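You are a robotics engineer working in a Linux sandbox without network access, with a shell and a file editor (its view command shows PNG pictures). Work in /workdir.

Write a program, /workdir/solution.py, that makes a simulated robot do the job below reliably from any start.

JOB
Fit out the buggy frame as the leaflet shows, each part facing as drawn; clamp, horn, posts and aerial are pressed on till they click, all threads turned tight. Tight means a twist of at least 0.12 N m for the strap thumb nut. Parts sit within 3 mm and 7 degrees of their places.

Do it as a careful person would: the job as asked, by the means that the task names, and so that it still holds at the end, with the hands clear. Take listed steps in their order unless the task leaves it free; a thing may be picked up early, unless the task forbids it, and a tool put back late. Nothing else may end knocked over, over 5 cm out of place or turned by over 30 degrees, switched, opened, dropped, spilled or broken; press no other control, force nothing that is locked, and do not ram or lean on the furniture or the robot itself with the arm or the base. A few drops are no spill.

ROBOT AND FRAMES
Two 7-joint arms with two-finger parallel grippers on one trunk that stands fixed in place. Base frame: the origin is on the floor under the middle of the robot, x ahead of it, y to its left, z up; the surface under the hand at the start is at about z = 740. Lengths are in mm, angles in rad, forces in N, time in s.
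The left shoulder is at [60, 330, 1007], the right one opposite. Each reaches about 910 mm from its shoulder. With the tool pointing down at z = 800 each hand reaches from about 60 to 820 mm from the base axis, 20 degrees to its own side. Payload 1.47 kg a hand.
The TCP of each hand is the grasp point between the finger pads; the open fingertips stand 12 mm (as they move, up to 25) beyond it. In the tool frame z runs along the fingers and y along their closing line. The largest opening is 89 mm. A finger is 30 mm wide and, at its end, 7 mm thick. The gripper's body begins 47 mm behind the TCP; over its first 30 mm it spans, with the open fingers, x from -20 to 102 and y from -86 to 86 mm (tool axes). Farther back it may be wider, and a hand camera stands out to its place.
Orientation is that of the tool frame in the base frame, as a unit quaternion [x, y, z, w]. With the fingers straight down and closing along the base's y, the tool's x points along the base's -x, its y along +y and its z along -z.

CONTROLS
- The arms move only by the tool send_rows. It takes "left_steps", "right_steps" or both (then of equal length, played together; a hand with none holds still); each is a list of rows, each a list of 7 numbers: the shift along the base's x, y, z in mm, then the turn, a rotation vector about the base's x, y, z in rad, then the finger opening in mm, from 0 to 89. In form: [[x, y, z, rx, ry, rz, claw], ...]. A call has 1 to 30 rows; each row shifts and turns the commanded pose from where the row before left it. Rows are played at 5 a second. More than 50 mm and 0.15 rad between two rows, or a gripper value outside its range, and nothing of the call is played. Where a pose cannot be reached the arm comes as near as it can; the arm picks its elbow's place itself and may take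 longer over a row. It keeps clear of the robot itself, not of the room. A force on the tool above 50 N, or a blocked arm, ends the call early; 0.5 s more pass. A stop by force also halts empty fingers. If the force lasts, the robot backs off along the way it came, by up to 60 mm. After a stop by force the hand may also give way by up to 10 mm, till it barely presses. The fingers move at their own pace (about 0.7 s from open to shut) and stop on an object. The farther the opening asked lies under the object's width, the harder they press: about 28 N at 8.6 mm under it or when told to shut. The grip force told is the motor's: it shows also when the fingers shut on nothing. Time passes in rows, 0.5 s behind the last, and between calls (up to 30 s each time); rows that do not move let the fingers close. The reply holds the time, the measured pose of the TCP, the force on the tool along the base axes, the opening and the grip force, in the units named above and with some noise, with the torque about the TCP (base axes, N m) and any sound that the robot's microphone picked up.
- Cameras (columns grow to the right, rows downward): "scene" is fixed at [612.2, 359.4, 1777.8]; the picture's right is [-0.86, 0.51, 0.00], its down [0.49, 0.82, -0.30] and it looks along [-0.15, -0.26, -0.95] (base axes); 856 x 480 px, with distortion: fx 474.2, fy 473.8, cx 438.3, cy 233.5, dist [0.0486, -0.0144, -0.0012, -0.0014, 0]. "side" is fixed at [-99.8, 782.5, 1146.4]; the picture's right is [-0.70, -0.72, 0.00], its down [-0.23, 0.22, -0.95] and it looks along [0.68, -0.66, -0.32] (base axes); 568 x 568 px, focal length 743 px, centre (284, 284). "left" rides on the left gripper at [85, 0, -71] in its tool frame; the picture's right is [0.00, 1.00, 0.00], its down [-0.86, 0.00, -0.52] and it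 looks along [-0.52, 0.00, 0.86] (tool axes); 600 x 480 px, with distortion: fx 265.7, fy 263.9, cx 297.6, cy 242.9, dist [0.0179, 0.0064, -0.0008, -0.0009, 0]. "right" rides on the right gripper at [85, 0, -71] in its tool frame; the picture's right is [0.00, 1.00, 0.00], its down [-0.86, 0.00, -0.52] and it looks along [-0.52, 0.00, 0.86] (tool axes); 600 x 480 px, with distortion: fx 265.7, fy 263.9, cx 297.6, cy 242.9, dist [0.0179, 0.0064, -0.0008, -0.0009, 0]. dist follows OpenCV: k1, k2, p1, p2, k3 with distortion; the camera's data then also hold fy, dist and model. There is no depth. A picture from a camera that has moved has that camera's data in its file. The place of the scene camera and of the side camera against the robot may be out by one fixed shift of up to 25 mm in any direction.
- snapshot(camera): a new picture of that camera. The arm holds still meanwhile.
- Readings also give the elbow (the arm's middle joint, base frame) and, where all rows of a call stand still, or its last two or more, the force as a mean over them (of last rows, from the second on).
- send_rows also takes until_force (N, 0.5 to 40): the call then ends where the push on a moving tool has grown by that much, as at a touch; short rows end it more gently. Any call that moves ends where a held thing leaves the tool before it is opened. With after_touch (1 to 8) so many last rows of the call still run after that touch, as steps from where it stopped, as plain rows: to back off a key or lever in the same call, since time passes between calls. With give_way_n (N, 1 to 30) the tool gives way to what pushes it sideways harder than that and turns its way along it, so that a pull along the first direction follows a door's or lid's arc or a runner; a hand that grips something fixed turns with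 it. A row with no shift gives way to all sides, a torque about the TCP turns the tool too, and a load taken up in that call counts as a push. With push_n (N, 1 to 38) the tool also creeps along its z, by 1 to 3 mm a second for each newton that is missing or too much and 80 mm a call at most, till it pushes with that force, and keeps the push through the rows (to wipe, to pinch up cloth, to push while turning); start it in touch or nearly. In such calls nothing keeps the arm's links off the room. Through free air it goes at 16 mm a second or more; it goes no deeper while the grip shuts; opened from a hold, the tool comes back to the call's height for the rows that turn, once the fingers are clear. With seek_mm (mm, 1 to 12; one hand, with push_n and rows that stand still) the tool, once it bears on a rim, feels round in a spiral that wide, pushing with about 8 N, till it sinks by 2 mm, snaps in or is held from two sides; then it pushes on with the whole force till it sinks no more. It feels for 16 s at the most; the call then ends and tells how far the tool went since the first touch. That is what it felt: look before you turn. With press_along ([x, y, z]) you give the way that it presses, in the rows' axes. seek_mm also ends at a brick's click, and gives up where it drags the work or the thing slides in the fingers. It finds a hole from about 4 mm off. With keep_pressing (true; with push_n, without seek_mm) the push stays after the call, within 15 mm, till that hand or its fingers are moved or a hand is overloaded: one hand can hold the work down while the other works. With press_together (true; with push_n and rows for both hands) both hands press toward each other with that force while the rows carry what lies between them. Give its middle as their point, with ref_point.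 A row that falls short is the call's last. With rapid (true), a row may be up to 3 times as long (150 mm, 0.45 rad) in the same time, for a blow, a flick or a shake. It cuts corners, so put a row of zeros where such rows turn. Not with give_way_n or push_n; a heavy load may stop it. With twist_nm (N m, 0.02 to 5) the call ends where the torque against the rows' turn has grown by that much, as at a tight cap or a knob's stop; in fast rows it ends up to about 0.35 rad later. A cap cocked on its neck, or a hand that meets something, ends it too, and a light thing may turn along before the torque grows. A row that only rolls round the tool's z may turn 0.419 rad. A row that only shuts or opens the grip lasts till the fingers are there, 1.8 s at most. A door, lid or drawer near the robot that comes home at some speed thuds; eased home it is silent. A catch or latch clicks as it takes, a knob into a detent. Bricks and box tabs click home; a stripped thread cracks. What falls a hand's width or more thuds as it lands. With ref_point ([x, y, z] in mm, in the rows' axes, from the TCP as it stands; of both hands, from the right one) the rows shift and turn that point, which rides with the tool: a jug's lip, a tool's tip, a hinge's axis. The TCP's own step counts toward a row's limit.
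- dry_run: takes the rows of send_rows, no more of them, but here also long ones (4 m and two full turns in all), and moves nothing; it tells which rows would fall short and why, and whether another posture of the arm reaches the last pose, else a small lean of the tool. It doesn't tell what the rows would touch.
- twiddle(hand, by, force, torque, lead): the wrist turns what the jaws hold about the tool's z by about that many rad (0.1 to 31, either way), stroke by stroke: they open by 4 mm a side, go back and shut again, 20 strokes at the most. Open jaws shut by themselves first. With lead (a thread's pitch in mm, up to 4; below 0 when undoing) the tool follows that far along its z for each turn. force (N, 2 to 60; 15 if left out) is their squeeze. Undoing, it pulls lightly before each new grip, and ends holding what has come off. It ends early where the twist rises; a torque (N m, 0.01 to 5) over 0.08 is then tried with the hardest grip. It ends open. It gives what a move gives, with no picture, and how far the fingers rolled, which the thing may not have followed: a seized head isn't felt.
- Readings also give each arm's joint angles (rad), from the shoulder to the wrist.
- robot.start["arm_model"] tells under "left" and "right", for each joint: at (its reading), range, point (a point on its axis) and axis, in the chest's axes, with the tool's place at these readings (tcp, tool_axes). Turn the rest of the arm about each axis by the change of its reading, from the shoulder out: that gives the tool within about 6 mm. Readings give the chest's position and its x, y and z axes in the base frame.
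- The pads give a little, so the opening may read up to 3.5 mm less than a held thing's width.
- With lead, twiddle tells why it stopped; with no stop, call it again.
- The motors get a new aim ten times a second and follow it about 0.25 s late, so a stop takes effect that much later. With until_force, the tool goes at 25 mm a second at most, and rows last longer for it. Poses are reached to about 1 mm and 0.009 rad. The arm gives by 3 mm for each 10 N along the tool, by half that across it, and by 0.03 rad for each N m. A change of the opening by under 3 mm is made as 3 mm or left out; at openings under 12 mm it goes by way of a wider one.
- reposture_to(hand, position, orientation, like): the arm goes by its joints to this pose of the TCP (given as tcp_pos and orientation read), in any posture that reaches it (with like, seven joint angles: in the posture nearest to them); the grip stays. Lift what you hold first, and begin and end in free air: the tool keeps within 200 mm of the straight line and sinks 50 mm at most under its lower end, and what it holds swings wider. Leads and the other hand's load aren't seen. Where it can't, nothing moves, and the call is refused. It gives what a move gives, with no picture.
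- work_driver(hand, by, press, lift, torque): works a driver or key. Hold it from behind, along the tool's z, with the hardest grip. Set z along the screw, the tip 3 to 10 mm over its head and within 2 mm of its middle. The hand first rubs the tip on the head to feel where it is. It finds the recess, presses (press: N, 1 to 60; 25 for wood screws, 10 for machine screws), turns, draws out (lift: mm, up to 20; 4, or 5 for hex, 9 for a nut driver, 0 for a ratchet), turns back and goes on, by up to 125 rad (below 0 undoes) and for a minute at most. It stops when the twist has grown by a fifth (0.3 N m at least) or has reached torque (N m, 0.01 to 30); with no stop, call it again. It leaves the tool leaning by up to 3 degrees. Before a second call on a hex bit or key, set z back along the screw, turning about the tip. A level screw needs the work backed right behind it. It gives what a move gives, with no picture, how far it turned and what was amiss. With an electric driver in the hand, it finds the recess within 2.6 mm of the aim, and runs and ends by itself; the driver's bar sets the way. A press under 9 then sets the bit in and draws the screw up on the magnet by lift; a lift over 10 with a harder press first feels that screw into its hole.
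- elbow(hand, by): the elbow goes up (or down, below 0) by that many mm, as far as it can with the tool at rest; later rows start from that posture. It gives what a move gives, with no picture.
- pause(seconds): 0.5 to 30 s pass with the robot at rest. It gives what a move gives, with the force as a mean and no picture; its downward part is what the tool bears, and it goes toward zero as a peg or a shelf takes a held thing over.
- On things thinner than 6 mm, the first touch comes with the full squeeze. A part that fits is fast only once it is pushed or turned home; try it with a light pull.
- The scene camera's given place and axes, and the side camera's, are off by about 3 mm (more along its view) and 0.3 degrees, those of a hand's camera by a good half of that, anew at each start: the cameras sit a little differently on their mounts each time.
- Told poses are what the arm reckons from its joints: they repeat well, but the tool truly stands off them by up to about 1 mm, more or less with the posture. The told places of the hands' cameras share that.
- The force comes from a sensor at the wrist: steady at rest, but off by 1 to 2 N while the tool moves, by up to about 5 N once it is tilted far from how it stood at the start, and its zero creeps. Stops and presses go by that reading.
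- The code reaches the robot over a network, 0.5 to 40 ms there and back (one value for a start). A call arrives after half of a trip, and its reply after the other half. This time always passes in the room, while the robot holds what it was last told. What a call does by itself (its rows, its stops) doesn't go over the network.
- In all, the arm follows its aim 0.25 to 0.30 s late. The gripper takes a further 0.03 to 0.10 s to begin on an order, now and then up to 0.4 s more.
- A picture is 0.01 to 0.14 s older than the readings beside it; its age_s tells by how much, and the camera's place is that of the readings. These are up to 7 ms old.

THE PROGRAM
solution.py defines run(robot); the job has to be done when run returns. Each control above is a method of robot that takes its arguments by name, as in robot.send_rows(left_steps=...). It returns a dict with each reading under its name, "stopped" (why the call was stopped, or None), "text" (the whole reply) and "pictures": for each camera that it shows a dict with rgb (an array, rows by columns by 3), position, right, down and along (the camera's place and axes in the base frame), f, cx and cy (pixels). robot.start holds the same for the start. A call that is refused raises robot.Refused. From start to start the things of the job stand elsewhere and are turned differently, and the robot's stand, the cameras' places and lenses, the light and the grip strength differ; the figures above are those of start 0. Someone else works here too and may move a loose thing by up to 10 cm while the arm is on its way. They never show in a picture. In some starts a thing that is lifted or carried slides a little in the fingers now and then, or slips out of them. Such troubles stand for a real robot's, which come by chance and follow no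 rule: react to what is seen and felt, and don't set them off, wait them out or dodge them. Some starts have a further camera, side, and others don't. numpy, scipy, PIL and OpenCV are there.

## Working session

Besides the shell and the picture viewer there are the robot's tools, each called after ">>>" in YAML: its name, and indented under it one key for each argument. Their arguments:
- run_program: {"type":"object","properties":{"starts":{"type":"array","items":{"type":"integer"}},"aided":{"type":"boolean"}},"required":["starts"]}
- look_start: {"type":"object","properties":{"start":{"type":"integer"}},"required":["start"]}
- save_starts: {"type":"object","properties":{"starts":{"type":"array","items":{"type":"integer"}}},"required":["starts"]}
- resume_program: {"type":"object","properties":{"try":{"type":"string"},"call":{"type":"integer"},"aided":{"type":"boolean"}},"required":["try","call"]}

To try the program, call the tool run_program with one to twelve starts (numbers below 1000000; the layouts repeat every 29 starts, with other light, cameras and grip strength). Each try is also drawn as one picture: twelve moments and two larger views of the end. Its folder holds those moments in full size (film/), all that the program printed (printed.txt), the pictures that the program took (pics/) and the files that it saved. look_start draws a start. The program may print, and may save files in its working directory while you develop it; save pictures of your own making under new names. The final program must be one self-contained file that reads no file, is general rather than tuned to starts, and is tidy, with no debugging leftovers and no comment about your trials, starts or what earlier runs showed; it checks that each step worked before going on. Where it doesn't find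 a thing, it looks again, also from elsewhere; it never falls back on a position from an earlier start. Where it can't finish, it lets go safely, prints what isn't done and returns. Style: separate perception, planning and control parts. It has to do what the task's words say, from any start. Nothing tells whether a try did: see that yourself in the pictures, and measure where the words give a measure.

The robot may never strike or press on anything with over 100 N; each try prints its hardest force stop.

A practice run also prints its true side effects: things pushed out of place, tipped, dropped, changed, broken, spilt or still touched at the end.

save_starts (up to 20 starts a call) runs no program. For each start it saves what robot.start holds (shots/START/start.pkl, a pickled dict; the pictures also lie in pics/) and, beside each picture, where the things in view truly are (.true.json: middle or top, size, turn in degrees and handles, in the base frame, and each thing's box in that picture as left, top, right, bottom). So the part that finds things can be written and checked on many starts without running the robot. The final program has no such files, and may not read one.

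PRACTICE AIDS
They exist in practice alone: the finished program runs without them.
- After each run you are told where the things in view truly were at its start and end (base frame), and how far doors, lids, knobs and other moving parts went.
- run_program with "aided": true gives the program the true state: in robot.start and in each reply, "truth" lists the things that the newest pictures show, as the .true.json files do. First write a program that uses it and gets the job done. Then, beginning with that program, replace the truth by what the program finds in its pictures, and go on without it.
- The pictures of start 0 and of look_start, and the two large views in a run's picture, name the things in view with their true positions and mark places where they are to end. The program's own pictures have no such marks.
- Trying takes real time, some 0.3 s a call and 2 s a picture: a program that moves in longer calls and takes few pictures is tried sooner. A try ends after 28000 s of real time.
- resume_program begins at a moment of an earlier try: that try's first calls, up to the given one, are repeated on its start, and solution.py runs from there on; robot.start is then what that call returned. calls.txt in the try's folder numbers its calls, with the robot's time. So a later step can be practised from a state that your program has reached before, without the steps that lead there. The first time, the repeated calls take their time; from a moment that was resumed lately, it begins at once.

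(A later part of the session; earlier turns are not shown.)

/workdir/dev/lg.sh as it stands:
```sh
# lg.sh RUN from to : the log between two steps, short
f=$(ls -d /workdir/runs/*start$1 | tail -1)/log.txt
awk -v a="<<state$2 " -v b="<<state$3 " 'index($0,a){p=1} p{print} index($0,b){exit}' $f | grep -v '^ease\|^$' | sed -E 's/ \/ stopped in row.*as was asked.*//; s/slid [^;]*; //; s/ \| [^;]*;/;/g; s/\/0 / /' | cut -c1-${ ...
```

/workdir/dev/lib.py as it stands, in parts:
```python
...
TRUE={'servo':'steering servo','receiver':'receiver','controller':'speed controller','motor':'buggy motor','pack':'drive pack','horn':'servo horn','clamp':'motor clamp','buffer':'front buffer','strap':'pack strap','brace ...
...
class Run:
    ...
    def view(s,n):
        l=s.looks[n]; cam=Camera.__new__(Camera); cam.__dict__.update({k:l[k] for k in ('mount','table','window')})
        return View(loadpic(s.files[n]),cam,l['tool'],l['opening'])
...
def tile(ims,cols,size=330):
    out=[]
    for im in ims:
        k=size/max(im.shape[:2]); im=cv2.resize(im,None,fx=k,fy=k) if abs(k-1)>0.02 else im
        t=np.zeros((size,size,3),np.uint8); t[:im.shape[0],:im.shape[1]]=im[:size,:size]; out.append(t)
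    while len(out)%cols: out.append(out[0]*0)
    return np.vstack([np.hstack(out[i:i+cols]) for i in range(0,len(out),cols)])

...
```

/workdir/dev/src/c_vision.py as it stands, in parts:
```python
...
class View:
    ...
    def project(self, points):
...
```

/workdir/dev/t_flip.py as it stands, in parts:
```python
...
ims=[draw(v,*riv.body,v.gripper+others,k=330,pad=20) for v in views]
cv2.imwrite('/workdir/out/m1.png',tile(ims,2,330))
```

>>> run_program:
  starts: [145,146,147,148,149,150,172]
  aided: true

```text
start 145: the program ran to its end; ended at 1640 s after 1058 calls; force stops 0; side effects: none; picture: runs/036_start145/film.png
truly, at the start (base frame, mm): buggy motor middle [557.0, 420.0, 758.0], turned 94.0 degrees; speed controller middle [462.0, 416.0, 751.0], turned 44.0 degrees; receiver middle [356.0, 371.0, 749.0], turned -46.0 degrees; steering servo middle [397.0, -137.0, 762.0], turned -110.0 degrees; drive pack middle [393.0, 224.0, 751.0], turned 168.0 degrees; pack strap middle [453.0, 13.0, 749.0], turned -92.0 degrees; front buffer middle [470.0, 301.0, 749.0], turned -86.0 degrees; buffer brace middle [355.0, 111.0, 748.0], turned 163.0 degrees; short red damper stay middle [636.0, -145.0, 767.0], turned -87.0 degrees; tall blue damper stay middle [639.0, -201.0, 774.0], turned -87.0 degrees; motor clamp middle [740.0, 376.0, 748.0], turned 102.0 degrees; strap thumb nut middle [361.0, 15.0, 746.0], turned 72.0 degrees; body post middle [524.0, -149.0, 778.0], turned -87.0 degrees; strap thumb nut middle [771.0, -178.0, 746.0], turned -18.0 degrees; body post middle [527.0, -209.0, 778.0], turned -87.0 degrees; servo horn middle [397.0, -30.0, 746.0], turned 104.0 degrees
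truly, at the end (base frame, mm): buggy motor middle [616.0, 180.0, 762.0], turned -91.0 degrees; speed controller middle [613.0, 119.0, 755.0], turned -91.0 degrees; receiver middle [613.0, 77.0, 753.0], turned -91.0 degrees; steering servo middle [613.0, 34.0, 766.0], turned -91.0 degrees; drive pack middle [539.0, 109.0, 755.0], turned 89.0 degrees; pack strap middle [540.0, 108.0, 776.0], turned -91.0 degrees; front buffer middle [575.0, -80.0, 753.0], turned -91.0 degrees; buffer brace middle [575.0, -77.0, 770.0], turned 89.0 degrees; short red damper stay middle [618.0, -39.0, 758.0], turned 84.0 degrees; tall blue damper stay middle [579.0, 238.0, 796.0], turned -91.0 degrees; motor clamp middle [616.0, 174.0, 767.0], turned -91.0 degrees; strap thumb nut middle [538.0, 31.0, 779.0], turned -95.0 degrees; body post middle [546.0, -77.0, 797.0], turned 50.0 degrees; strap thumb nut middle [541.0, 187.0, 779.0], turned -29.0 degrees; body post middle [602.0, -78.0, 797.0], turned -105.0 degrees; servo horn middle [604.0, 24.0, 791.0], turned -90.0 degrees
motor: the motor slipped out of the fingers
horn: the horn slipped out of the fingers
buffer: the buffer slipped out of the fingers
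brace: the brace slipped out of the fingers
short stay: the short stay slipped out of the fingers
short stay: there is no way to take the short stay to its seat
short stay: there is no way to take the short stay to its seat
short stay: there is no way to take the short stay to its seat
short stay: there is no way to take the short stay to its seat
short stay: there is no way to take the short stay to its seat
short stay: there is no way to take the short stay to its seat
short stay: there is no way to take the short stay to its seat
short stay: there is no way to take the short stay to its seat
short stay: there is no way to take the short stay to its seat
short stay: there is no way to take the short stay to its seat
short stay: there is no way to take the short stay to its seat
short stay: there is no way to take the short stay to its seat
short stay: there is no way to take the short stay to its seat
short stay: there is no way to take the short stay to its seat
short stay: there is no way to take the short stay to its seat
short stay: there is no way to take the short stay to its seat
short stay: there is no way to take the short stay to its seat
FAILED the short stay could not be fitted
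post: the post slipped out of the fingers
aerial: the aerial slipped out of the fingers
All parts are fitted.

start 146: the program ran to its end; ended at 2952 s after 2260 calls; force stops 0; side effects: bg frame tipped; bg frame on the floor; bg motor on the floor; picture: runs/036_start146/film.png
truly, at the start (base frame, mm): buggy motor middle [833.0, 365.0, 758.0], turned 89.0 degrees; speed controller middle [370.0, 271.0, 751.0], turned -37.0 degrees; receiver middle [437.0, 260.0, 749.0], turned 170.0 degrees; steering servo middle [360.0, -138.0, 762.0], turned -55.0 degrees; drive pack middle [389.0, 171.0, 751.0], turned -28.0 degrees; pack strap middle [444.0, -62.0, 749.0], turned -84.0 degrees; front buffer middle [544.0, 280.0, 749.0], turned -97.0 degrees; buffer brace middle [364.0, -25.0, 748.0], turned 67.0 degrees; short red damper stay middle [640.0, -199.0, 767.0], turned -92.0 degrees; tall blue damper stay middle [639.0, -255.0, 774.0], turned -92.0 degrees; motor clamp middle [459.0, 364.0, 748.0], turned -150.0 degrees; strap thumb nut middle [358.0, -245.0, 746.0], turned 149.0 degrees; body post middle [528.0, -194.0, 778.0], turned -92.0 degrees; strap thumb nut middle [777.0, -207.0, 746.0], turned 180.0 degrees; body post middle [527.0, -254.0, 778.0], turned -92.0 degrees; servo horn middle [376.0, 55.0, 746.0], turned 135.0 degrees
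truly, at the end (base frame, mm): buggy motor middle [322.0, 612.0, 18.0], turned 31.0 degrees; speed controller middle [425.0, 210.0, 751.0], turned -180.0 degrees; receiver middle [452.0, 77.0, 749.0], turned 179.0 degrees; steering servo middle [317.0, -352.0, 762.0], turned -137.0 degrees; drive pack middle [394.0, -759.0, 752.0], turned -180.0 degrees; pack strap middle [448.0, -62.0, 749.0], turned -82.0 degrees; front buffer middle [542.0, 287.0, 749.0], turned 0.0 degrees; buffer brace middle [387.0, -32.0, 748.0], turned 66.0 degrees; short red damper stay middle [375.0, -121.0, 759.0], turned 180.0 degrees; tall blue damper stay middle [375.0, 138.0, 766.0], turned 0.0 degrees; motor clamp middle [459.0, 364.0, 748.0], turned -150.0 degrees; strap thumb nut middle [436.0, -253.0, 746.0], turned 0.0 degrees; body post middle [527.0, -194.0, 778.0], turned -92.0 degrees; strap thumb nut middle [777.0, -207.0, 746.0], turned 180.0 degrees; body post middle [526.0, -254.0, 778.0], turned -92.0 degrees; servo horn middle [376.0, 55.0, 746.0], turned 135.0 degrees
s not where it was
buffer: the frame is not where it was
buffer: the frame is not where it was
buffer: the frame is not where it was
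buffer: the frame is not where it was
FAILED the buffer could not be fitted
tall stay: the frame is not where it was
tall stay: the frame is not where it was
tall stay: the frame is not where it was
tall stay: the frame is not where it was
tall stay: the frame is not where it was
tall stay: the frame is not where it was
tall stay: the frame is not where it was
tall stay: the frame is not where it was
tall stay: the frame is not where it was
tall stay: the frame is not where it was
tall stay: the frame is not where it was
tall stay: the frame is not where it was
tall stay: the frame is not where it was
tall stay: the frame is not where it was
tall stay: the frame is not where it was
tall stay: the frame is not where it was
tall stay: the frame is not where it was
tall stay: the frame is not where it was
FAILED the tall stay could not be fitted
short stay: the short stay slipped out of the fingers
short stay: the frame is not where it was
short stay: the frame is not where it was
short stay: the frame is not where it was
short stay: the frame is not where it was
short stay: the frame is not where it was
short stay: the frame is not where it was
short stay: the frame is not where it was
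short stay: the frame is not where it was
short stay: the frame is not where it was
short stay: the frame is not where it was
short stay: the frame is not where it was
short stay: the frame is not where it was
short stay: the frame is not where it was
short stay: the frame is not where it was
short stay: the frame is not where it was
short stay: the frame is not where it was
FAILED the short stay could not be fitted
aerial: the frame is not where it was
aerial: the frame is not where it was
aerial: the frame is not where it was
aerial: the frame is not where it was
aerial: the frame is not where it was
aerial: the frame is not where it was
aerial: the frame is not where it was
aerial: the frame is not where it was
aerial: the frame is not where it was
aerial: the frame is not where it was
aerial: the frame is not where it was
aerial: the frame is not where it was
aerial: the frame is not where it was
aerial: the frame is not where it was
aerial: the frame is not where it was
aerial: the frame is not where it was
aerial: the frame is not where it was
aerial: the frame is not where it was
FAILED the aerial could not be fitted
All parts are fitted.

start 147: the program ran to its end; ended at 6049 s after 3007 calls; force stops 2, the hardest at 50 N; side effects: none; picture: runs/036_start147/film.png
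truly, at the start (base frame, mm): buggy motor middle [835.0, 135.0, 758.0], turned 49.0 degrees; speed controller middle [471.0, 152.0, 751.0], turned 175.0 degrees; receiver middle [561.0, 224.0, 749.0], turned 117.0 degrees; steering servo middle [345.0, -397.0, 762.0], turned 101.0 degrees; drive pack middle [428.0, 45.0, 751.0], turned -84.0 degrees; pack strap middle [431.0, -195.0, 749.0], turned 82.0 degrees; front buffer middle [330.0, -34.0, 749.0], turned 173.0 degrees; buffer brace middle [367.0, -205.0, 748.0], turned -14.0 degrees; short red damper stay middle [665.0, -382.0, 767.0], turned -94.0 degrees; tall blue damper stay middle [661.0, -438.0, 774.0], turned -94.0 degrees; motor clamp middle [353.0, 85.0, 748.0], turned -156.0 degrees; strap thumb nut middle [314.0, -137.0, 746.0], turned -30.0 degrees; body post middle [554.0, -372.0, 778.0], turned -94.0 degrees; strap thumb nut middle [441.0, -337.0, 746.0], turned -30.0 degrees; body post middle [549.0, -432.0, 778.0], turned -94.0 degrees; servo horn middle [476.0, -319.0, 746.0], turned 178.0 degrees
truly, at the end (base frame, mm): buggy motor middle [636.0, -15.0, 762.0], turned -102.0 degrees; speed controller middle [622.0, -74.0, 755.0], turned 78.0 degrees; receiver middle [613.0, -115.0, 753.0], turned -102.0 degrees; steering servo middle [604.0, -157.0, 766.0], turned -102.0 degrees; drive pack middle [547.0, -70.0, 755.0], turned 78.0 degrees; pack strap middle [547.0, -70.0, 776.0], turned -102.0 degrees; front buffer middle [450.0, -226.0, 749.0], turned -171.0 degrees; buffer brace middle [367.0, -205.0, 748.0], turned -14.0 degrees; short red damper stay middle [557.0, -203.0, 789.0], turned -102.0 degrees; tall blue damper stay middle [611.0, 49.0, 796.0], turned 78.0 degrees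; motor clamp middle [635.0, -21.0, 767.0], turned -102.0 degrees; strap thumb nut middle [418.0, 6.0, 746.0], turned -144.0 degrees; body post middle [554.0, -374.0, 778.0], turned -95.0 degrees; strap thumb nut middle [531.0, -146.0, 779.0], turned 178.0 degrees; body post middle [549.0, -433.0, 778.0], turned -94.0 degrees; servo horn middle [553.0, -152.0, 753.0], turned -119.0 degrees
servo: the servo slipped out of the fingers
receiver: the receiver slipped out of the fingers
horn: the horn slipped out of the fingers
horn: the horn does not go into its seat
horn: the horn does not go into its seat
horn: the horn does not go into its seat
horn: the horn is not where it was
horn: there is no way to take the horn to its seat
horn: there is no way to take the horn to its seat
horn: there is no way to take the horn to its seat
horn: the horn is not found
horn: there is no way to take the horn to its seat
horn: the horn is not found
horn: the horn is not found
horn: there is no way to take the horn to its seat
horn: the horn is not found
horn: there is no way to take the horn to its seat
FAILED the horn could not be fitted
buffer: the buffer slipped out of the fingers
buffer: the buffer is not where it was
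buffer: no grip on the buffer holds good
buffer: the buffer is not where it was
buffer: the fingers missed the buffer
buffer: no grip on the buffer holds good
buffer: no grip on the buffer holds good
buffer: no grip on the buffer holds good
buffer: no grip on the buffer holds good
buffer: no grip on the buffer holds good
buffer: no grip on the buffer holds good
buffer: no grip on the buffer holds good
buffer: no grip on the buffer holds good
buffer: no grip on the buffer holds good
buffer: the fingers missed the buffer
buffer: the left hand fell short
buffer: no grip on the buffer holds good
buffer: no grip on the buffer holds good
FAILED the buffer could not be fitted
strap: the fingers missed the strap
strap: the fingers missed the strap
nut: the nut slipped out of the fingers
nut: the nut is not home
nut: the nut moved in the fingers
nut: the nut does not go into its seat
nut: the nut is not home
nut: the nut is not home
nut: the nut does not go into its seat
nut: the nut moved in the fingers
nut: the nut is not home
nut: the nut is not home
nut: the nut is not home
FAILED the nut could not be fitted
short stay: the short stay slipped out of the fingers
All parts are fitted.

start 148: the program ran to its end; ended at 2527 s after 1684 calls; force stops 0; side effects: none; picture: runs/036_start148/film.png
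truly, at the start (base frame, mm): buggy motor middle [452.0, 378.0, 758.0], turned 171.0 degrees; speed controller middle [514.0, 315.0, 751.0], turned 4.0 degrees; receiver middle [293.0, 73.0, 749.0], turned -170.0 degrees; steering servo middle [290.0, -114.0, 762.0], turned -6.0 degrees; drive pack middle [335.0, 238.0, 751.0], turned -168.0 degrees; pack strap middle [362.0, -3.0, 749.0], turned -95.0 degrees; front buffer middle [732.0, 380.0, 749.0], turned 60.0 degrees; buffer brace middle [298.0, -18.0, 748.0], turned -20.0 degrees; short red damper stay middle [592.0, -152.0, 767.0], turned -86.0 degrees; tall blue damper stay middle [596.0, -208.0, 774.0], turned -86.0 degrees; motor clamp middle [314.0, 385.0, 748.0], turned 51.0 degrees; strap thumb nut middle [771.0, -198.0, 746.0], turned -63.0 degrees; body post middle [481.0, -158.0, 778.0], turned -86.0 degrees; strap thumb nut middle [399.0, -178.0, 748.0], turned 150.0 degrees; body post middle [485.0, -217.0, 778.0], turned -86.0 degrees; servo horn middle [683.0, -209.0, 746.0], turned -69.0 degrees
truly, at the end (base frame, mm): buggy motor middle [569.0, 181.0, 762.0], turned -91.0 degrees; speed controller middle [565.0, 120.0, 755.0], turned -91.0 degrees; receiver middle [565.0, 78.0, 753.0], turned -91.0 degrees; steering servo middle [565.0, 35.0, 766.0], turned -91.0 degrees; drive pack middle [492.0, 109.0, 755.0], turned -91.0 degrees; pack strap middle [492.0, 110.0, 776.0], turned 89.0 degrees; front buffer middle [527.0, -79.0, 753.0], turned -92.0 degrees; buffer brace middle [527.0, -76.0, 770.0], turned 89.0 degrees; short red damper stay middle [528.0, -19.0, 789.0], turned -91.0 degrees; tall blue damper stay middle [532.0, 239.0, 796.0], turned -91.0 degrees; motor clamp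 middle [569.0, 175.0, 767.0], turned -91.0 degrees; strap thumb nut middle [563.0, -49.0, 752.0], turned 110.0 degrees; body post middle [499.0, -77.0, 797.0], turned 97.0 degrees; strap thumb nut middle [491.0, 32.0, 779.0], turned -67.0 degrees; body post middle [555.0, -77.0, 797.0], turned -13.0 degrees; servo horn middle [556.0, 25.0, 791.0], turned -89.0 degrees
servo: the servo slipped out of the fingers
servo: the servo slipped out of the fingers
servo: the servo moved in the fingers
servo: the servo moved in the fingers
motor: the motor is not home
horn: the horn slipped out of the fingers
clamp: the clamp slipped out of the fingers
clamp: the clamp slipped out of the fingers
nut: the nut slipped out of the fingers
nut: there is no way to take the nut to its seat
nut: there is no way to take the nut to its seat
nut: there is no way to take the nut to its seat
nut: there is no way to take the nut to its seat
nut: there is no way to take the nut to its seat
nut: the nut is not found
nut: there is no way to take the nut to its seat
nut: the nut is not where it was
nut: there is no way to take the nut to its seat
nut: there is no way to take the nut to its seat
nut: there is no way to take the nut to its seat
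nut: there is no way to take the nut to its seat
nut: the nut is not found
nut: the nut is not found
nut: the nut is not found
nut: the nut is not found
nut: the nut is not found
FAILED the nut could not be fitted
post: the post slipped out of the fingers
post: the post slipped out of the fingers
post: the fingers missed the post
post: the fingers missed the post
All parts are fitted.

start 149: the program ran to its end; ended at 2901 s after 1963 calls; force stops 0; side effects: none; picture: runs/036_start149/film.png
truly, at the start (base frame, mm): buggy motor middle [484.0, 304.0, 763.0], turned 162.0 degrees; speed controller middle [350.0, 114.0, 751.0], turned 75.0 degrees; receiver middle [372.0, -35.0, 749.0], turned 77.0 degrees; steering servo middle [343.0, -89.0, 762.0], turned 110.0 degrees; drive pack middle [440.0, 90.0, 751.0], turned -86.0 degrees; pack strap middle [438.0, -97.0, 749.0], turned -90.0 degrees; front buffer middle [475.0, 205.0, 749.0], turned -95.0 degrees; buffer brace middle [359.0, -215.0, 748.0], turned -28.0 degrees; short red damper stay middle [630.0, -242.0, 767.0], turned -89.0 degrees; tall blue damper stay middle [631.0, -298.0, 774.0], turned -89.0 degrees; motor clamp middle [358.0, 213.0, 748.0], turned -12.0 degrees; strap thumb nut middle [783.0, -350.0, 746.0], turned -179.0 degrees; body post middle [518.0, -241.0, 778.0], turned -89.0 degrees; strap thumb nut middle [380.0, -312.0, 746.0], turned 126.0 degrees; body post middle [519.0, -301.0, 778.0], turned -89.0 degrees; servo horn middle [753.0, -248.0, 746.0], turned 83.0 degrees
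truly, at the end (base frame, mm): buggy motor middle [617.0, 79.0, 762.0], turned -90.0 degrees; speed controller middle [615.0, 19.0, 755.0], turned 90.0 degrees; receiver middle [615.0, -23.0, 753.0], turned 90.0 degrees; steering servo middle [614.0, -67.0, 766.0], turned -90.0 degrees; drive pack middle [541.0, 7.0, 755.0], turned -90.0 degrees; pack strap middle [541.0, 7.0, 776.0], turned -90.0 degrees; front buffer middle [468.0, -99.0, 751.0], turned -81.0 degrees; buffer brace middle [359.0, -215.0, 748.0], turned -28.0 degrees; short red damper stay middle [578.0, -122.0, 789.0], turned -90.0 degrees; tall blue damper stay middle [580.0, 137.0, 796.0], turned 89.0 degrees; motor clamp middle [618.0, 73.0, 767.0], turned 89.0 degrees; strap thumb nut middle [542.0, 85.0, 779.0], turned 141.0 degrees; body post middle [519.0, -244.0, 778.0], turned -91.0 degrees; strap thumb nut middle [540.0, -71.0, 779.0], turned 39.0 degrees; body post middle [518.0, -304.0, 778.0], turned -91.0 degrees; servo horn middle [605.0, -77.0, 791.0], turned -90.0 degrees
receiver: the fingers missed the receiver
motor: the motor is not where it was
motor: the motor is not home
pack: the pack slipped out of the fingers
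horn: the horn slipped out of the fingers
clamp: the clamp slipped out of the fingers
buffer: the buffer slipped out of the fingers
buffer: there is no way to take the buffer to its seat
buffer: the right hand fell short
buffer: the fingers missed the buffer
buffer: the fingers missed the buffer
buffer: the fingers missed the buffer
buffer: the fingers missed the buffer
buffer: the fingers missed the buffer
buffer: no grip on the buffer holds good
buffer: no grip on the buffer holds good
buffer: no grip on the buffer holds good
buffer: the fingers missed the buffer
buffer: the buffer is not found
buffer: the fingers missed the buffer
buffer: the buffer is not found
buffer: the fingers missed the buffer
buffer: no grip on the buffer holds good
buffer: the fingers missed the buffer
FAILED the buffer could not be fitted
strap: the fingers missed the strap
strap: the fingers missed the strap
tall stay: the tall stay slipped out of the fingers
tall stay: the tall stay slipped out of the fingers
All parts are fitted.

start 150: the program ran to its end; ended at 2244 s after 1571 calls; force stops 0; side effects: none; picture: runs/036_start150/film.png
truly, at the start (base frame, mm): buggy motor middle [485.0, 250.0, 758.0], turned -53.0 degrees; speed controller middle [746.0, 294.0, 751.0], turned 60.0 degrees; receiver middle [424.0, 166.0, 749.0], turned -30.0 degrees; steering servo middle [359.0, -273.0, 762.0], turned -166.0 degrees; drive pack middle [344.0, 150.0, 751.0], turned -76.0 degrees; pack strap middle [444.0, -103.0, 749.0], turned -93.0 degrees; front buffer middle [491.0, 330.0, 749.0], turned 85.0 degrees; buffer brace middle [359.0, -111.0, 748.0], turned 144.0 degrees; short red damper stay middle [650.0, -253.0, 767.0], turned -90.0 degrees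; tall blue damper stay middle [650.0, -309.0, 774.0], turned -90.0 degrees; motor clamp middle [443.0, 82.0, 748.0], turned 23.0 degrees; strap thumb nut middle [340.0, 34.0, 746.0], turned -115.0 degrees; body post middle [538.0, -251.0, 778.0], turned -90.0 degrees; strap thumb nut middle [428.0, -251.0, 746.0], turned -65.0 degrees; body post middle [538.0, -311.0, 778.0], turned -90.0 degrees; servo horn middle [567.0, -219.0, 746.0], turned -1.0 degrees
truly, at the end (base frame, mm): buggy motor middle [606.0, 77.0, 762.0], turned -87.0 degrees; speed controller middle [607.0, 17.0, 755.0], turned -87.0 degrees; receiver middle [609.0, -25.0, 753.0], turned 93.0 degrees; steering servo middle [611.0, -69.0, 766.0], turned -87.0 degrees; drive pack middle [534.0, 1.0, 755.0], turned -87.0 degrees; pack strap middle [534.0, 1.0, 776.0], turned 93.0 degrees; front buffer middle [582.0, -186.0, 753.0], turned -88.0 degrees; buffer brace middle [581.0, -183.0, 770.0], turned -88.0 degrees; short red damper stay middle [626.0, -154.0, 767.0], turned -136.0 degrees; tall blue damper stay middle [566.0, 132.0, 796.0], turned 93.0 degrees; motor clamp middle [606.0, 70.0, 767.0], turned 92.0 degrees; strap thumb nut middle [538.0, -77.0, 779.0], turned 156.0 degrees; body post middle [609.0, -182.0, 797.0], turned -164.0 degrees; strap thumb nut middle [530.0, 78.0, 779.0], turned -79.0 degrees; body post middle [553.0, -185.0, 797.0], turned -41.0 degrees; servo horn middle [603.0, -79.0, 791.0], turned -86.0 degrees
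receiver: the receiver slipped out of the fingers
controller: the controller slipped out of the fingers
motor: the motor is not home
horn: the horn slipped out of the fingers
horn: the horn is not home
horn: the horn is not home
clamp: the clamp slipped out of the fingers
brace: the brace slipped out of the fingers
nut: the nut slipped out of the fingers
nut: the nut does not go into its seat
nut: the nut does not go into its seat
nut: the nut does not go into its seat
nut: the nut does not go into its seat
nut: the nut slipped out of the fingers
short stay: the short stay slipped out of the fingers
short stay: there is no way to take the short stay to its seat
short stay: there is no way to take the short stay to its seat
short stay: there is no way to take the short stay to its seat
short stay: there is no way to take the short stay to its seat
short stay: there is no way to take the short stay to its seat
short stay: there is no way to take the short stay to its seat
short stay: there is no way to take the short stay to its seat
short stay: there is no way to take the short stay to its seat
short stay: there is no way to take the short stay to its seat
short stay: there is no way to take the short stay to its seat
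short stay: there is no way to take the short stay to its seat
short stay: there is no way to take the short stay to its seat
short stay: there is no way to take the short stay to its seat
short stay: there is no way to take the short stay to its seat
short stay: there is no way to take the short stay to its seat
short stay: there is no way to take the short stay to its seat
short stay: there is no way to take the short stay to its seat
FAILED the short stay could not be fitted
All parts are fitted.

start 172: the program ran to its end; ended at 2918 s after 1930 calls; force stops 0; side effects: none; picture: runs/036_start172/film.png
truly, at the start (base frame, mm): buggy motor middle [509.0, 262.0, 758.0], turned -143.0 degrees; speed controller middle [676.0, 202.0, 751.0], turned -21.0 degrees; receiver middle [387.0, 131.0, 749.0], turned -148.0 degrees; steering servo middle [269.0, -390.0, 762.0], turned 33.0 degrees; drive pack middle [294.0, 11.0, 751.0], turned 131.0 degrees; pack strap middle [328.0, -196.0, 749.0], turned -78.0 degrees; front buffer middle [550.0, 112.0, 749.0], turned -91.0 degrees; buffer brace middle [256.0, -271.0, 748.0], turned 178.0 degrees; short red damper stay middle [564.0, -364.0, 767.0], turned -93.0 degrees; tall blue damper stay middle [561.0, -420.0, 774.0], turned -93.0 degrees; motor clamp middle [298.0, 166.0, 748.0], turned -49.0 degrees; strap thumb nut middle [324.0, -453.0, 746.0], turned 141.0 degrees; body post middle [452.0, -356.0, 778.0], turned -93.0 degrees; strap thumb nut middle [641.0, -325.0, 746.0], turned -97.0 degrees; body post middle [449.0, -416.0, 778.0], turned -93.0 degrees; servo horn middle [322.0, -370.0, 746.0], turned -142.0 degrees
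truly, at the end (base frame, mm): buggy motor middle [518.0, -23.0, 762.0], turned -90.0 degrees; speed controller middle [515.0, -84.0, 755.0], turned -90.0 degrees; receiver middle [516.0, -125.0, 753.0], turned 90.0 degrees; steering servo middle [516.0, -168.0, 766.0], turned -90.0 degrees; drive pack middle [442.0, -96.0, 755.0], turned 90.0 degrees; pack strap middle [441.0, -96.0, 776.0], turned 90.0 degrees; front buffer middle [480.0, -284.0, 753.0], turned -89.0 degrees; buffer brace middle [480.0, -282.0, 770.0], turned -90.0 degrees; short red damper stay middle [480.0, -224.0, 789.0], turned 90.0 degrees; tall blue damper stay middle [479.0, 35.0, 796.0], turned 90.0 degrees; motor clamp middle [517.0, -29.0, 767.0], turned 90.0 degrees; strap thumb nut middle [442.0, -174.0, 779.0], turned -88.0 degrees; body post middle [509.0, -282.0, 797.0], turned 160.0 degrees; strap thumb nut middle [673.0, -292.0, 746.0], turned -21.0 degrees; body post middle [453.0, -282.0, 797.0], turned -123.0 degrees; servo horn middle [507.0, -179.0, 791.0], turned -90.0 degrees
receiver: the receiver slipped out of the fingers
controller: the controller slipped out of the fingers
controller: the fingers missed the controller
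controller: the fingers missed the controller
motor: the motor slipped out of the fingers
horn: the horn slipped out of the fingers
brace: the brace slipped out of the fingers
nut: the nut slipped out of the fingers
nut: there is no way to take the nut to its seat
nut: there is no way to take the nut to its seat
nut: there is no way to take the nut to its seat
nut: the nut is not found
nut: the nut is not found
nut: the nut is not found
nut: the nut is not where it was
nut: there is no way to take the nut to its seat
nut: the nut is not found
nut: the nut is not found
nut: the left hand fell short
nut: the nut is not where it was
nut: the nut is not found
nut: the nut is not found
nut: there is no way to take the nut to its seat
nut: there is no way to take the nut to its seat
nut: the nut is not found
nut: the nut is not found
FAILED the nut could not be fitted
short stay: the short stay slipped out of the fingers
All parts are fitted.
```

```bash
cd /workdir; grep -av '^$' runs/036_start146/log.txt | sed -E 's/ \| [^;]*;/;/g; s/\/0 / /' | cut -c1-190 | head -48
```

```text
#0 #1 #2 #3 #4 #5 #6 #7 #8 #9 #10 #11 missing []
<<stateS call 34 clock 64.1 real 124 cpu 28>>
#12 lying 0.59 -3.0 -0.8 -0.1; TRUE [ 0.7 -0.1  0.4] tilt 0/0 yaw -55.0/-54
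== servo: right w20.0 last True square True cost 0.0 t=94.6 [0, 0] grip 20.0 False
#13 held 0.55/132 -0.4 -0.1 -0.0; TRUE [ 1.5 -0.8 -0.3] tilt 0/1 yaw -54.0/-54
DROPPED servo [551. -47. 821.]
!! servo: the servo slipped out of the fingers (call 47)
#14 hunted servo [554. -32. 753.] 0.35
#15 #16 studied 0.59 TRUE [-0.1  0.3  0.6] tilt 90/90 yaw 171.0/-157
#17 #18 studied 0.61 -0.1 0.1 -0.0; TRUE [0.  0.2 0.6] tilt 90/90 yaw 171.0/-157
#19 lying 0.44 -0.6 0.5 -0.0; TRUE [ 0.6 -0.3  0.6] tilt 90/90 yaw 171.0/-156
== servo: right w37.5 last False square False cost 9.6 t=143.7 [5, 5] grip 31.1 False
#20 held 0.16/130 0.8 0.1 -0.0; TRUE [ 0.  -2.5  2.5] tilt 98/90 yaw 67.0/-156
#21 held 0.10/132 -0.6 0.9 0.0; TRUE [5.2 2.3 1.1] tilt 85/90 yaw 34.0/-0
short [ 369. -119.  784.] [ 0.06  0.06 -1.  ] [ 376. -118.  795.] 0.04 [ 0.22 -0.01  0.37  2.68  0.03  0.35 -0.22] 
!! servo: the right hand fell short (call 79)
short [ 369. -119.  806.] [ 0.06  0.06 -1.  ] [ 365. -119.  798.] 0.02 [ 0.22 -0.03  0.38  2.66  0.07  0.44 -0.25] 
!! servo: the right hand fell short (call 82)
#22     review: nut has moved
held 0.02/131 0.4 0.1 0.0; TRUE [4.  7.4 0.4] tilt 84/90 yaw 64.0/45
!! servo: the servo slipped out of the fingers (call 87)
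#23 hunted servo [377. -90. 760.] 0.37
#24 #25 studied 0.7 TRUE [ 0.1 -0.5 -0.1] tilt 90/89 yaw 117.0/49
#26 #27 studied 0.65 -0.2 -0.1 -0.0; TRUE [ 0.4 -0.5 -0.1] tilt 90/89 yaw 117.0/50
#28 lying 0.59 -0.3 -0.5 0.0; TRUE [ 0.7  0.1 -0.1] tilt 90/89 yaw 117.0/49
== servo: left w20.0 last False square True cost 8.0 t=204.0 [43, 50] missed by [-18.3  -0.7  19.2]
!! servo: the fingers missed the servo (call 114)
#29 hunted servo [389. -70. 750.] 0.42
#30 #31 studied 0.72 TRUE [ 0.4 -1.2  1.1] tilt 89/89 yaw 118.0/51
#32 #33 studied 0.70 0.1 -0.3 0.0; TRUE [ 0.2 -0.9  1. ] tilt 89/89 yaw 118.0/51
#34 lying 0.73 0.3 -0.1 -0.1; TRUE [-0.1 -0.8  1.1] tilt 89/89 yaw 118.0/52
== servo: left w20.0 last False square True cost 9.0 t=228.8 [28, 70] missed by [-10.8   3.1  20.6]
!! servo: the fingers missed the servo (call 136)
#35 hunted servo [375. -89. 760.] 0.51
#36 #37 studied 0.65 TRUE [ 0.5 -0.2  0.9] tilt 89/90 yaw 117.0/48
#38 #39 studied 0.62 0.1 0.1 0.0; TRUE [ 0.3 -0.4  0.9] tilt 89/90 yaw 117.0/48
#40 lying 0.65 2.9 1.1 0.1; TRUE [-2.6 -1.4  0.8] tilt 89/90 yaw 117.0/50
== servo: left w20.0 last False square True cost 10.6 t=254.2 [44, 50] missed by [-18.5  -1.5  19.7]
!! servo: the fingers missed the servo (call 157)
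#41 hunted servo [367. -62. 750.] 0.47
#42 #43 #44 hunted servo [377. -85. 760.] 0.45
#45 #46 studied 0.67 TRUE [-0.1 -0.2  0.6] tilt 89/89 yaw 117.0/49
#47 #48 studied 0.70 -0.0 0.1 -0.1; TRUE [-0.  -0.4  0.7] tilt 89/89 yaw 117.0/49
#49 lying 0.69 -0.6 0.2 -0.1; TRUE [ 0.6 -0.5  0.8] tilt 89/89 yaw 117.0/49
== servo: left w20.0 last False square True cost 10.4 t=294.2 [52, 40] missed by [-34.8  -7.4  28.4]
!! servo: the fingers missed the servo (call 187)
#50 #51 hunted servo [388. -79. 750.] 0.36
#52 #53 #54 hunted servo [367. -66. 750.] 0.4
```

View /workdir/runs/036_start146/film.png

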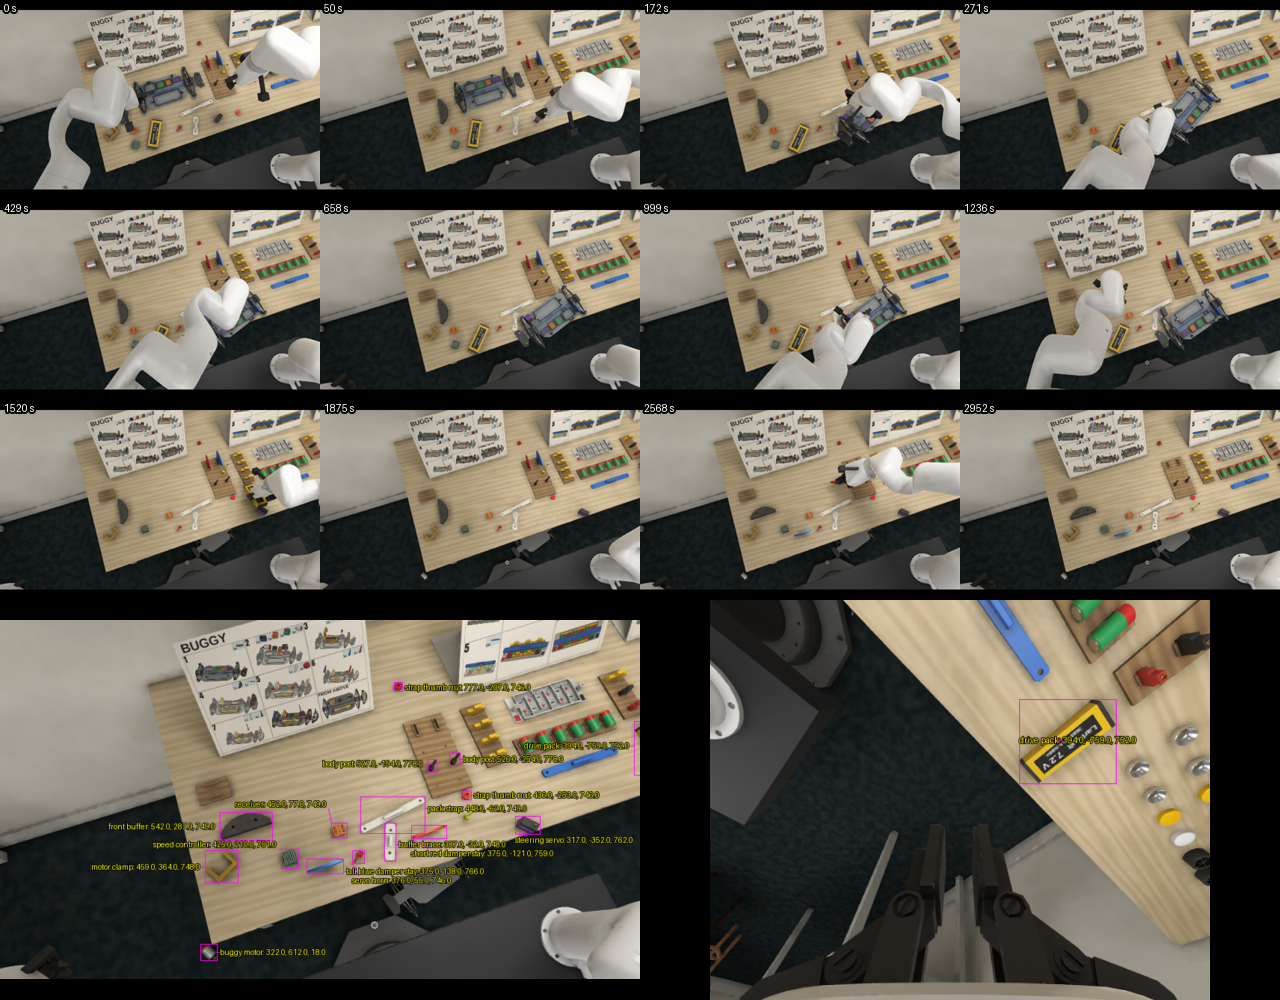

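```bash
cd /workdir; f(){ W=170 bash dev/lg.sh $1 $2 $3 | grep -av "^over\|^#[0-9]* frame" | head -$4; echo -----; }; f 172 10 11 12; f 147 10 11 30; f 149 6 7 22; f 147 6 7 16
```

```text
<<state10 call 717 clock 1238.1 real 1346 cpu 190>>
#154 hunted nut [ 673. -293.  746.] 0.83
#155 #156 studied 0.84 TRUE [-0.   0.3  0.1] tilt 0 yaw -21.0/0
!! nut: there is no way to take the nut to its seat (call 726)
#157 hunted nut [ 673. -292.  746.] 0.87
#158 #159 studied 0.85 TRUE [-0.1  0.1  0.2] tilt 0 yaw -21.0/1
!! nut: there is no way to take the nut to its seat (call 735)
#160 hunted nut [ 673. -292.  746.] 0.84
#161 #162 studied 0.85 TRUE [-0.1  0.3  0.1] tilt 0 yaw -21.0/0
!! nut: there is no way to take the nut to its seat (call 744)
#163 #164 #165 #166 #167 #168 #169 #170 #171 #172 #173 #174 #175 #176 #177 
!! nut: the nut is not found (call 800)
-----
<<state10 call 2102 clock 3206.4 real 3448 cpu 667>>
#416 lying 0.91 0.6 1.2 -0.0; TRUE [ 0.2 -0.3  0.2] tilt 0/0 yaw -30.0/-0
== nut: right w21.8 last True square True cost 1.8 t=3209.9 [0, 0] grip 22.0 False
#417 held 0.81/79 -0.2 -0.0 0.0; TRUE [-0.  -0.9  0.4] tilt 0/2 yaw -30.0/60
DROPPED nut [454. -63. 803.]
!! nut: the nut slipped out of the fingers (call 2116)
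#418 hunted nut [470. -84. 746.] 0.85
#419 #420 studied 0.85 TRUE [ 0.8 -0.3  0.3] tilt 180 yaw -42.0/-0
#421 lying 0.81 -1.2 -0.4 -0.1; TRUE [2.  0.  0.4] tilt 180/0 yaw -42.0/-1
== nut: right w21.8 last True square True cost 1.8 t=3238.1 [0, 0] grip 21.6 False
#422 held 0.68/57 1.1 -0.1 0.1; TRUE [ 2.2 -0.5  0.6] tilt 180/6 yaw -42.0/150
pull True -2.9 [0.1 0.  1.7] [-1.8 -1.4  0.6]
[call 2179 twiddle stopped: the grip shut on nothing]
twiddled [ 2.6 -2.8 36.1] fingers rolled: 9.948 / strokes: 4 / stopped: the grip shut on nothing
twiddled [ 3.5  3.  40.9] fingers rolled: 3.142 / strokes: 2 / stopped: the grip shut on nothing
undone [ 0.1 -0.4 33.6] 20.9 fingers rolled: -5.411 / strokes: 2 / stopped: it has come off its thread and is still held
!! nut: the nut is not home (call 2196)
#431 held 0.77/52 0.6 -0.0 3.4; TRUE [0.3 0.4 2.7] tilt 174/2 yaw -180.0/0
!! nut: the nut moved in the fingers (call 2201)
#432 held 0.77/52 0.0 0.0 0.0; TRUE [ 0.6 -0.1  2.9] tilt 175/1 yaw 180.0/-0
put False [ 0.5  0.3 -2.1]
#433 #434 rests 0.86 [-0.  0.  1.] TRUE [0.6 0.2 0.4] tilt 180 yaw -180.0/-0
#435 lying 0.85 -0.2 -1.1 -0.0; TRUE [0.8 1.3 0.4] tilt 180/0 yaw -180.0/-0
== nut: right w21.8 last True square True cost 1.8 t=3613.6 [0, 0] grip 22.0 False
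#436 held 0.55/66 1.1 0.4 0.0; TRUE [1.8 2.1 0.7] tilt 180/6 yaw 180.0/60
pull False 0.7 [-1.4 -0.1  2.4] [ 0.8  0.6 -0.1]
!! nut: the nut does not go into its seat (call 2344)
#442 held 0.64/58 -0.1 -0.2 0.0; TRUE [ 3.  -0.7  1. ] tilt 179/4 yaw 119.0/0
put True [-0.3 -0.5  0.7]
#443 #444 rests 0.87 [0. 0. 1.] TRUE [ 1.  -0.5  1.4] tilt 176 yaw 118.0/0
-----
<<state6 call 442 clock 612.7 real 652 cpu 83>>
#101 lying 0.86 8.9 -1.5 0.3; TRUE [-1.   0.2 -0.2] tilt 0/0 yaw -93.0/-93
== buffer: right w40.8 last True square True cost 1.8 t=615.8 [0, 0] grip 40.9 False
#102 held 0.86/227 -0.0 0.0 -0.2; TRUE [-1.   0.1 -0.8] tilt 0 yaw -93.0/-93
DROPPED buffer [ 562. -107.  845.]
!! buffer: the buffer slipped out of the fingers (call 455)
#103 hunted buffer [498. -77. 760.] 0.45
#104 #105 #106 hunted buffer [498. -82. 749.] 0.48
#107 #108 studied 0.39 TRUE [ 3.6 -1.1 16.1] tilt 28 yaw -43.0/-46
#109 hunted buffer [778. -61. 760.] 0.41
#110 #111 studied 0.44 TRUE [-251.   -48.     4.6] tilt 28/90 yaw -43.0/-174
#112 #113 #114 #115 hunted buffer [509. -77. 749.] 0.53
#116 #117 studied 0.47 TRUE [6.8 6.7 3.1] tilt 28/21 yaw -43.0/-49
#118 #119 #120 #121 #122 #123 #124 #125 hunted buffer [409. 403. 749.] 0.52
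#126 #127 studied 0.4 TRUE [  63.4 -499.7   16. ] tilt 28 yaw -43.0/90
!! buffer: there is no way to take the buffer to its seat (call 540)
#128 hunted buffer [751. -37. 760.] 0.55
#129 #130 studied 0.39 TRUE [-244.   -50.     4.6] tilt 28/90 yaw -43.0/7
#131 hunted buffer [768. -25. 760.] 0.39
#132 #133 studied 0.49 TRUE [-249.9  -37.9  -31.5] tilt 28/80 yaw -43.0/-163
#134 hunted buffer [ 972. -109.  760.] 0.46
#135 #136 #137 #138 #139 #140 #141 #142 hunted buffer [ 288. -293.  760.] 0.52
-----
<<state6 call 1462 clock 2295.8 real 2517 cpu 545>>
#259 lying 0.95 0.5 0.7 -0.1; TRUE [ 0.4 -0.4  0.2] tilt 0/0 yaw 173.0/173
== buffer: right w40.8 last True square True cost 2.8 t=2307.6 [0, 0] grip 40.7 False
#260 held 0.95/204 -0.5 -0.0 -0.1; TRUE [ 0.  -0.1  0.8] tilt 0 yaw 173.0/173
DROPPED buffer [ 483. -246.  807.]
!! buffer: the buffer slipped out of the fingers (call 1479)
unwound [ 0.18 -0.17  0.02  2.07  0.    1.24  0.46] 
#261 hunted buffer [ 292. -203.  760.] 0.54
#262 unwound [-1.   -0.14  0.24  2.04  0.03  1.24  3.06] 
#263 #264 hunted buffer [ 292. -306.  760.] 0.47
#265 #266 #267 hunted buffer [ 473. -226.  749.] 0.49
#268 #269 studied 0.52 TRUE [-0.6  0.8  0.1] tilt 34/6 yaw -174.0/-175
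#270 #271 studied 0.51 -0.6 -0.3 -0.0; TRUE [-0.   1.1  0.1] tilt 34/6 yaw -174.0/-175
#272 lying 0.51 -0.0 -3.4 0.0; TRUE [0.  4.5 0.1] tilt 34/6 yaw -174.0/-175
#273 
!! buffer: the buffer is not where it was (call 1539)
-----
```

```bash
cd /workdir; export OMP_NUM_THREADS=1 OPENBLAS_NUM_THREADS=1; for s in 145 150 148 147; do grep -a -A3 "DROPPED \(short stay\|nut\|horn\)" runs/036_start$s/log.txt | grep -a "studied\|DROPP" | cut -c1-100; done; cat > dev/m.py <<'E'
"""m.py RUN:n:name ... crops round things"""
from lib import *
ims=[];R={}
for a in sys.argv[1:]:
    run,n,name=a.split(':'); r=R.setdefault(run,None) or Run(run); R[run]=r; n=int(n); v=r.view(n)
    T=[t for t in r.looks[n]['truth'] if t['name']==TRUE[name.replace('_',' ')]]; p=np.array(min(T,key=lambda t:np.linalg.norm(v.tool[:3,3]-t['centre']))['centre'])
    c=v.project(p[None])[0] if hasattr(v,'project') else None
    h=int(os.environ.get('H',70)); im=cv2.getRectSubPix(np.clip(255*(np.clip(v.rgb[...,::-1],0,255)/255)**0.75,0,255).astype(np.uint8),(2*h,2*h),tuple(map(float,c)))
    im=cv2.resize(im,(320,320),interpolation=cv2.INTER_CUBIC); cv2.putText(im,a[4:],(2,12),0,0.45,(255,255,0),1); ims.append(im)
cv2.imwrite('/workdir/out/m1.png',tile(ims,min(len(ims),4),320))
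E
grep -n "def " dev/src/c_vision.py
```

```text
DROPPED horn [393. -38. 779.]
DROPPED short stay [583. -36. 821.]
DROPPED horn [ 400. -268.  784.]
DROPPED nut [ 470. -186.  798.]
DROPPED short stay [ 600. -163.  820.]
DROPPED horn [ 617. -179.  944.]
DROPPED nut [525. -18. 826.]
DROPPED horn [ 479. -302.  781.]
DROPPED nut [454. -63. 803.]
DROPPED short stay [ 617. -300.  816.]
8:    def __init__(self):
13:    def balanced(self, rgb):
25:    def calibrate(self, views):
39:def colour_distance(rgb, name):
54:    def __init__(self, picture, camera, tool, opening):
65:    def eye(self):
68:    def project(self, points):
79:    def rays(self, pixels):
84:    def on_level(self, pixels, height):
88:    def holds(self, pixels, margin=2):
92:    def sample(self, pixels, image=None, mode=cv2.INTER_CUBIC):
97:    def covered(self, bodies, margin, colours=PALETTE):
110:    def open(self):
115:    def _matches(self):
122:    def match(self, name):
126:    def read(self, image, points):
131:def cast(bodies, origin, rays):
147:    def __init__(self, view, shape, place, others, most=700):
183:    def strengths(self, reach):
192:    def offsets(self, strengths, expected, window):
208:    def slopes(self, place, pivot, axes):
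224:def fit_pose(shape, start, views, freedom, others=(), axes=np.eye(3), pivot=None, reach=8, slack=0.0):
264:def best_step(strengths, jacobian, freedom, reach):
```

```bash
cd /workdir; export OMP_NUM_THREADS=1 OPENBLAS_NUM_THREADS=1; g(){ grep -a -A12 "DROPPED $2" runs/036_start$1/log.txt | grep -a "studied" | head -${3:-1} | cut -c1-90; }; g 145 "short stay" 2; g 150 "short stay" 2; g 148 nut; grep -a -B3 -m1 "no way to take the horn" runs/036_start147/log.txt | cut -c1-100; sed -n 66,78p dev/src/c_vision.py; grep -n "^def \|^class \|    def " dev/src/d_search.py
```

```text
#128 #129 studied 0.75 TRUE [-0.1  0.2  0.3] tilt 71/70 yaw 84.0/-79
#130 #131 studied 0.79/0 0.5 -0.3 0.0 | -0.0 0.0 -0.4; TRUE [-0.6  0.5  0.3] tilt 71/70 ya
#219 #220 studied 0.45 TRUE [ 4.5  5.1 24.5] tilt 114/90 yaw -136.0/90
#223 #224 studied 0.55 TRUE [ 7.5 -2.1 24.5] tilt 114/90 yaw -136.0/82
#151 #152 studied 0.75 TRUE [-0.7 -0.  -0.2] tilt 106/103 yaw 109.0/-46
!! horn: the horn is not where it was (call 1041)
#147 #148 studied 0.74/0 -0.2 -7.0 6.6 | 28.5 -12.0 -6.3; TRUE [ 0.8  0.1 -0.4] tilt 89/84 yaw -106.

!! horn: there is no way to take the horn to its seat (call 1047)
        return self.place[:3, 3]

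    def project(self, points):
        local = (points - self.eye) @ self.place[:3, :3]
        depth = np.maximum(local[..., 2], 1.0)
        x, y = local[..., 0] / depth, local[..., 1] / depth
        k1, k2, p1, p2, k3 = self.lens
        r2 = np.minimum(x * x + y * y, 3.0)
        radial = 1 + r2 * (k1 + r2 * (k2 + r2 * k3))
        bent = np.stack([x * radial + 2 * p1 * x * y + p2 * (r2 + 2 * x * x),
                         y * radial + 2 * p2 * x * y + p1 * (r2 + 2 * y * y)], -1)
        return bent * self.focal + self.centre

2:class Thing:
9:    def kind(self):
13:    def body(self):
17:    def middle(self):
21:    def down(self):
26:    def fallen(self):
30:    def nearest(self, seat):
34:    def misfit(self, seat):
41:    def lookalikes(self):
52:def likeness(shape, places, view, span=0.0):
91:def best_views(points, views, most):
101:def few_points(shape, place, count=40):
109:def preference(views, first, second, others):
128:def judged(thing, views, others, freedom, expected=False):
143:def triangulated(thing, views):
153:def leaning(lying, views, others, level):
168:def likeliest(best, rivals, views, others, freedom):
178:def fit_held(thing, view, pads, others):
196:class Chart:
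199:    def __init__(self, cell):
204:    def index(self, points):
208:    def at_level(self, level):
211:    def grown(self, image, by):
215:    def blurred(self, image, by):
218:    def heights(self, bodies, level):
227:    def shrunk(self, image, by):
230:    def patches(self, image, area):
235:    def around(self, point, radius):
243:def search(name, rests, views, region, levels, known, most):
286:def overlap(a, b):
293:class Scene:
296:    def __init__(self, views, level):
303:    def bodies(self, *without):
306:    def named(self, *names):
309:    def forget(self, thing):
313:    def seat(self, step):
320:    def shown(self, views, images):
327:    def bare_table(self, views):
333:    def find(self, wanted, views, region, least, usual=True):
351:    def take_stock(self, views):
366:    def missing(self):
372:    def find_leaflets(self, views):
394:    def map_table(self, views):
405:    def ground(self, thing):
410:    def unsettled(self, thing):
417:    def refit(self, thing, views):
433:    def review(self, view, centre, *without):
446:    def move_frame(self, place):
```

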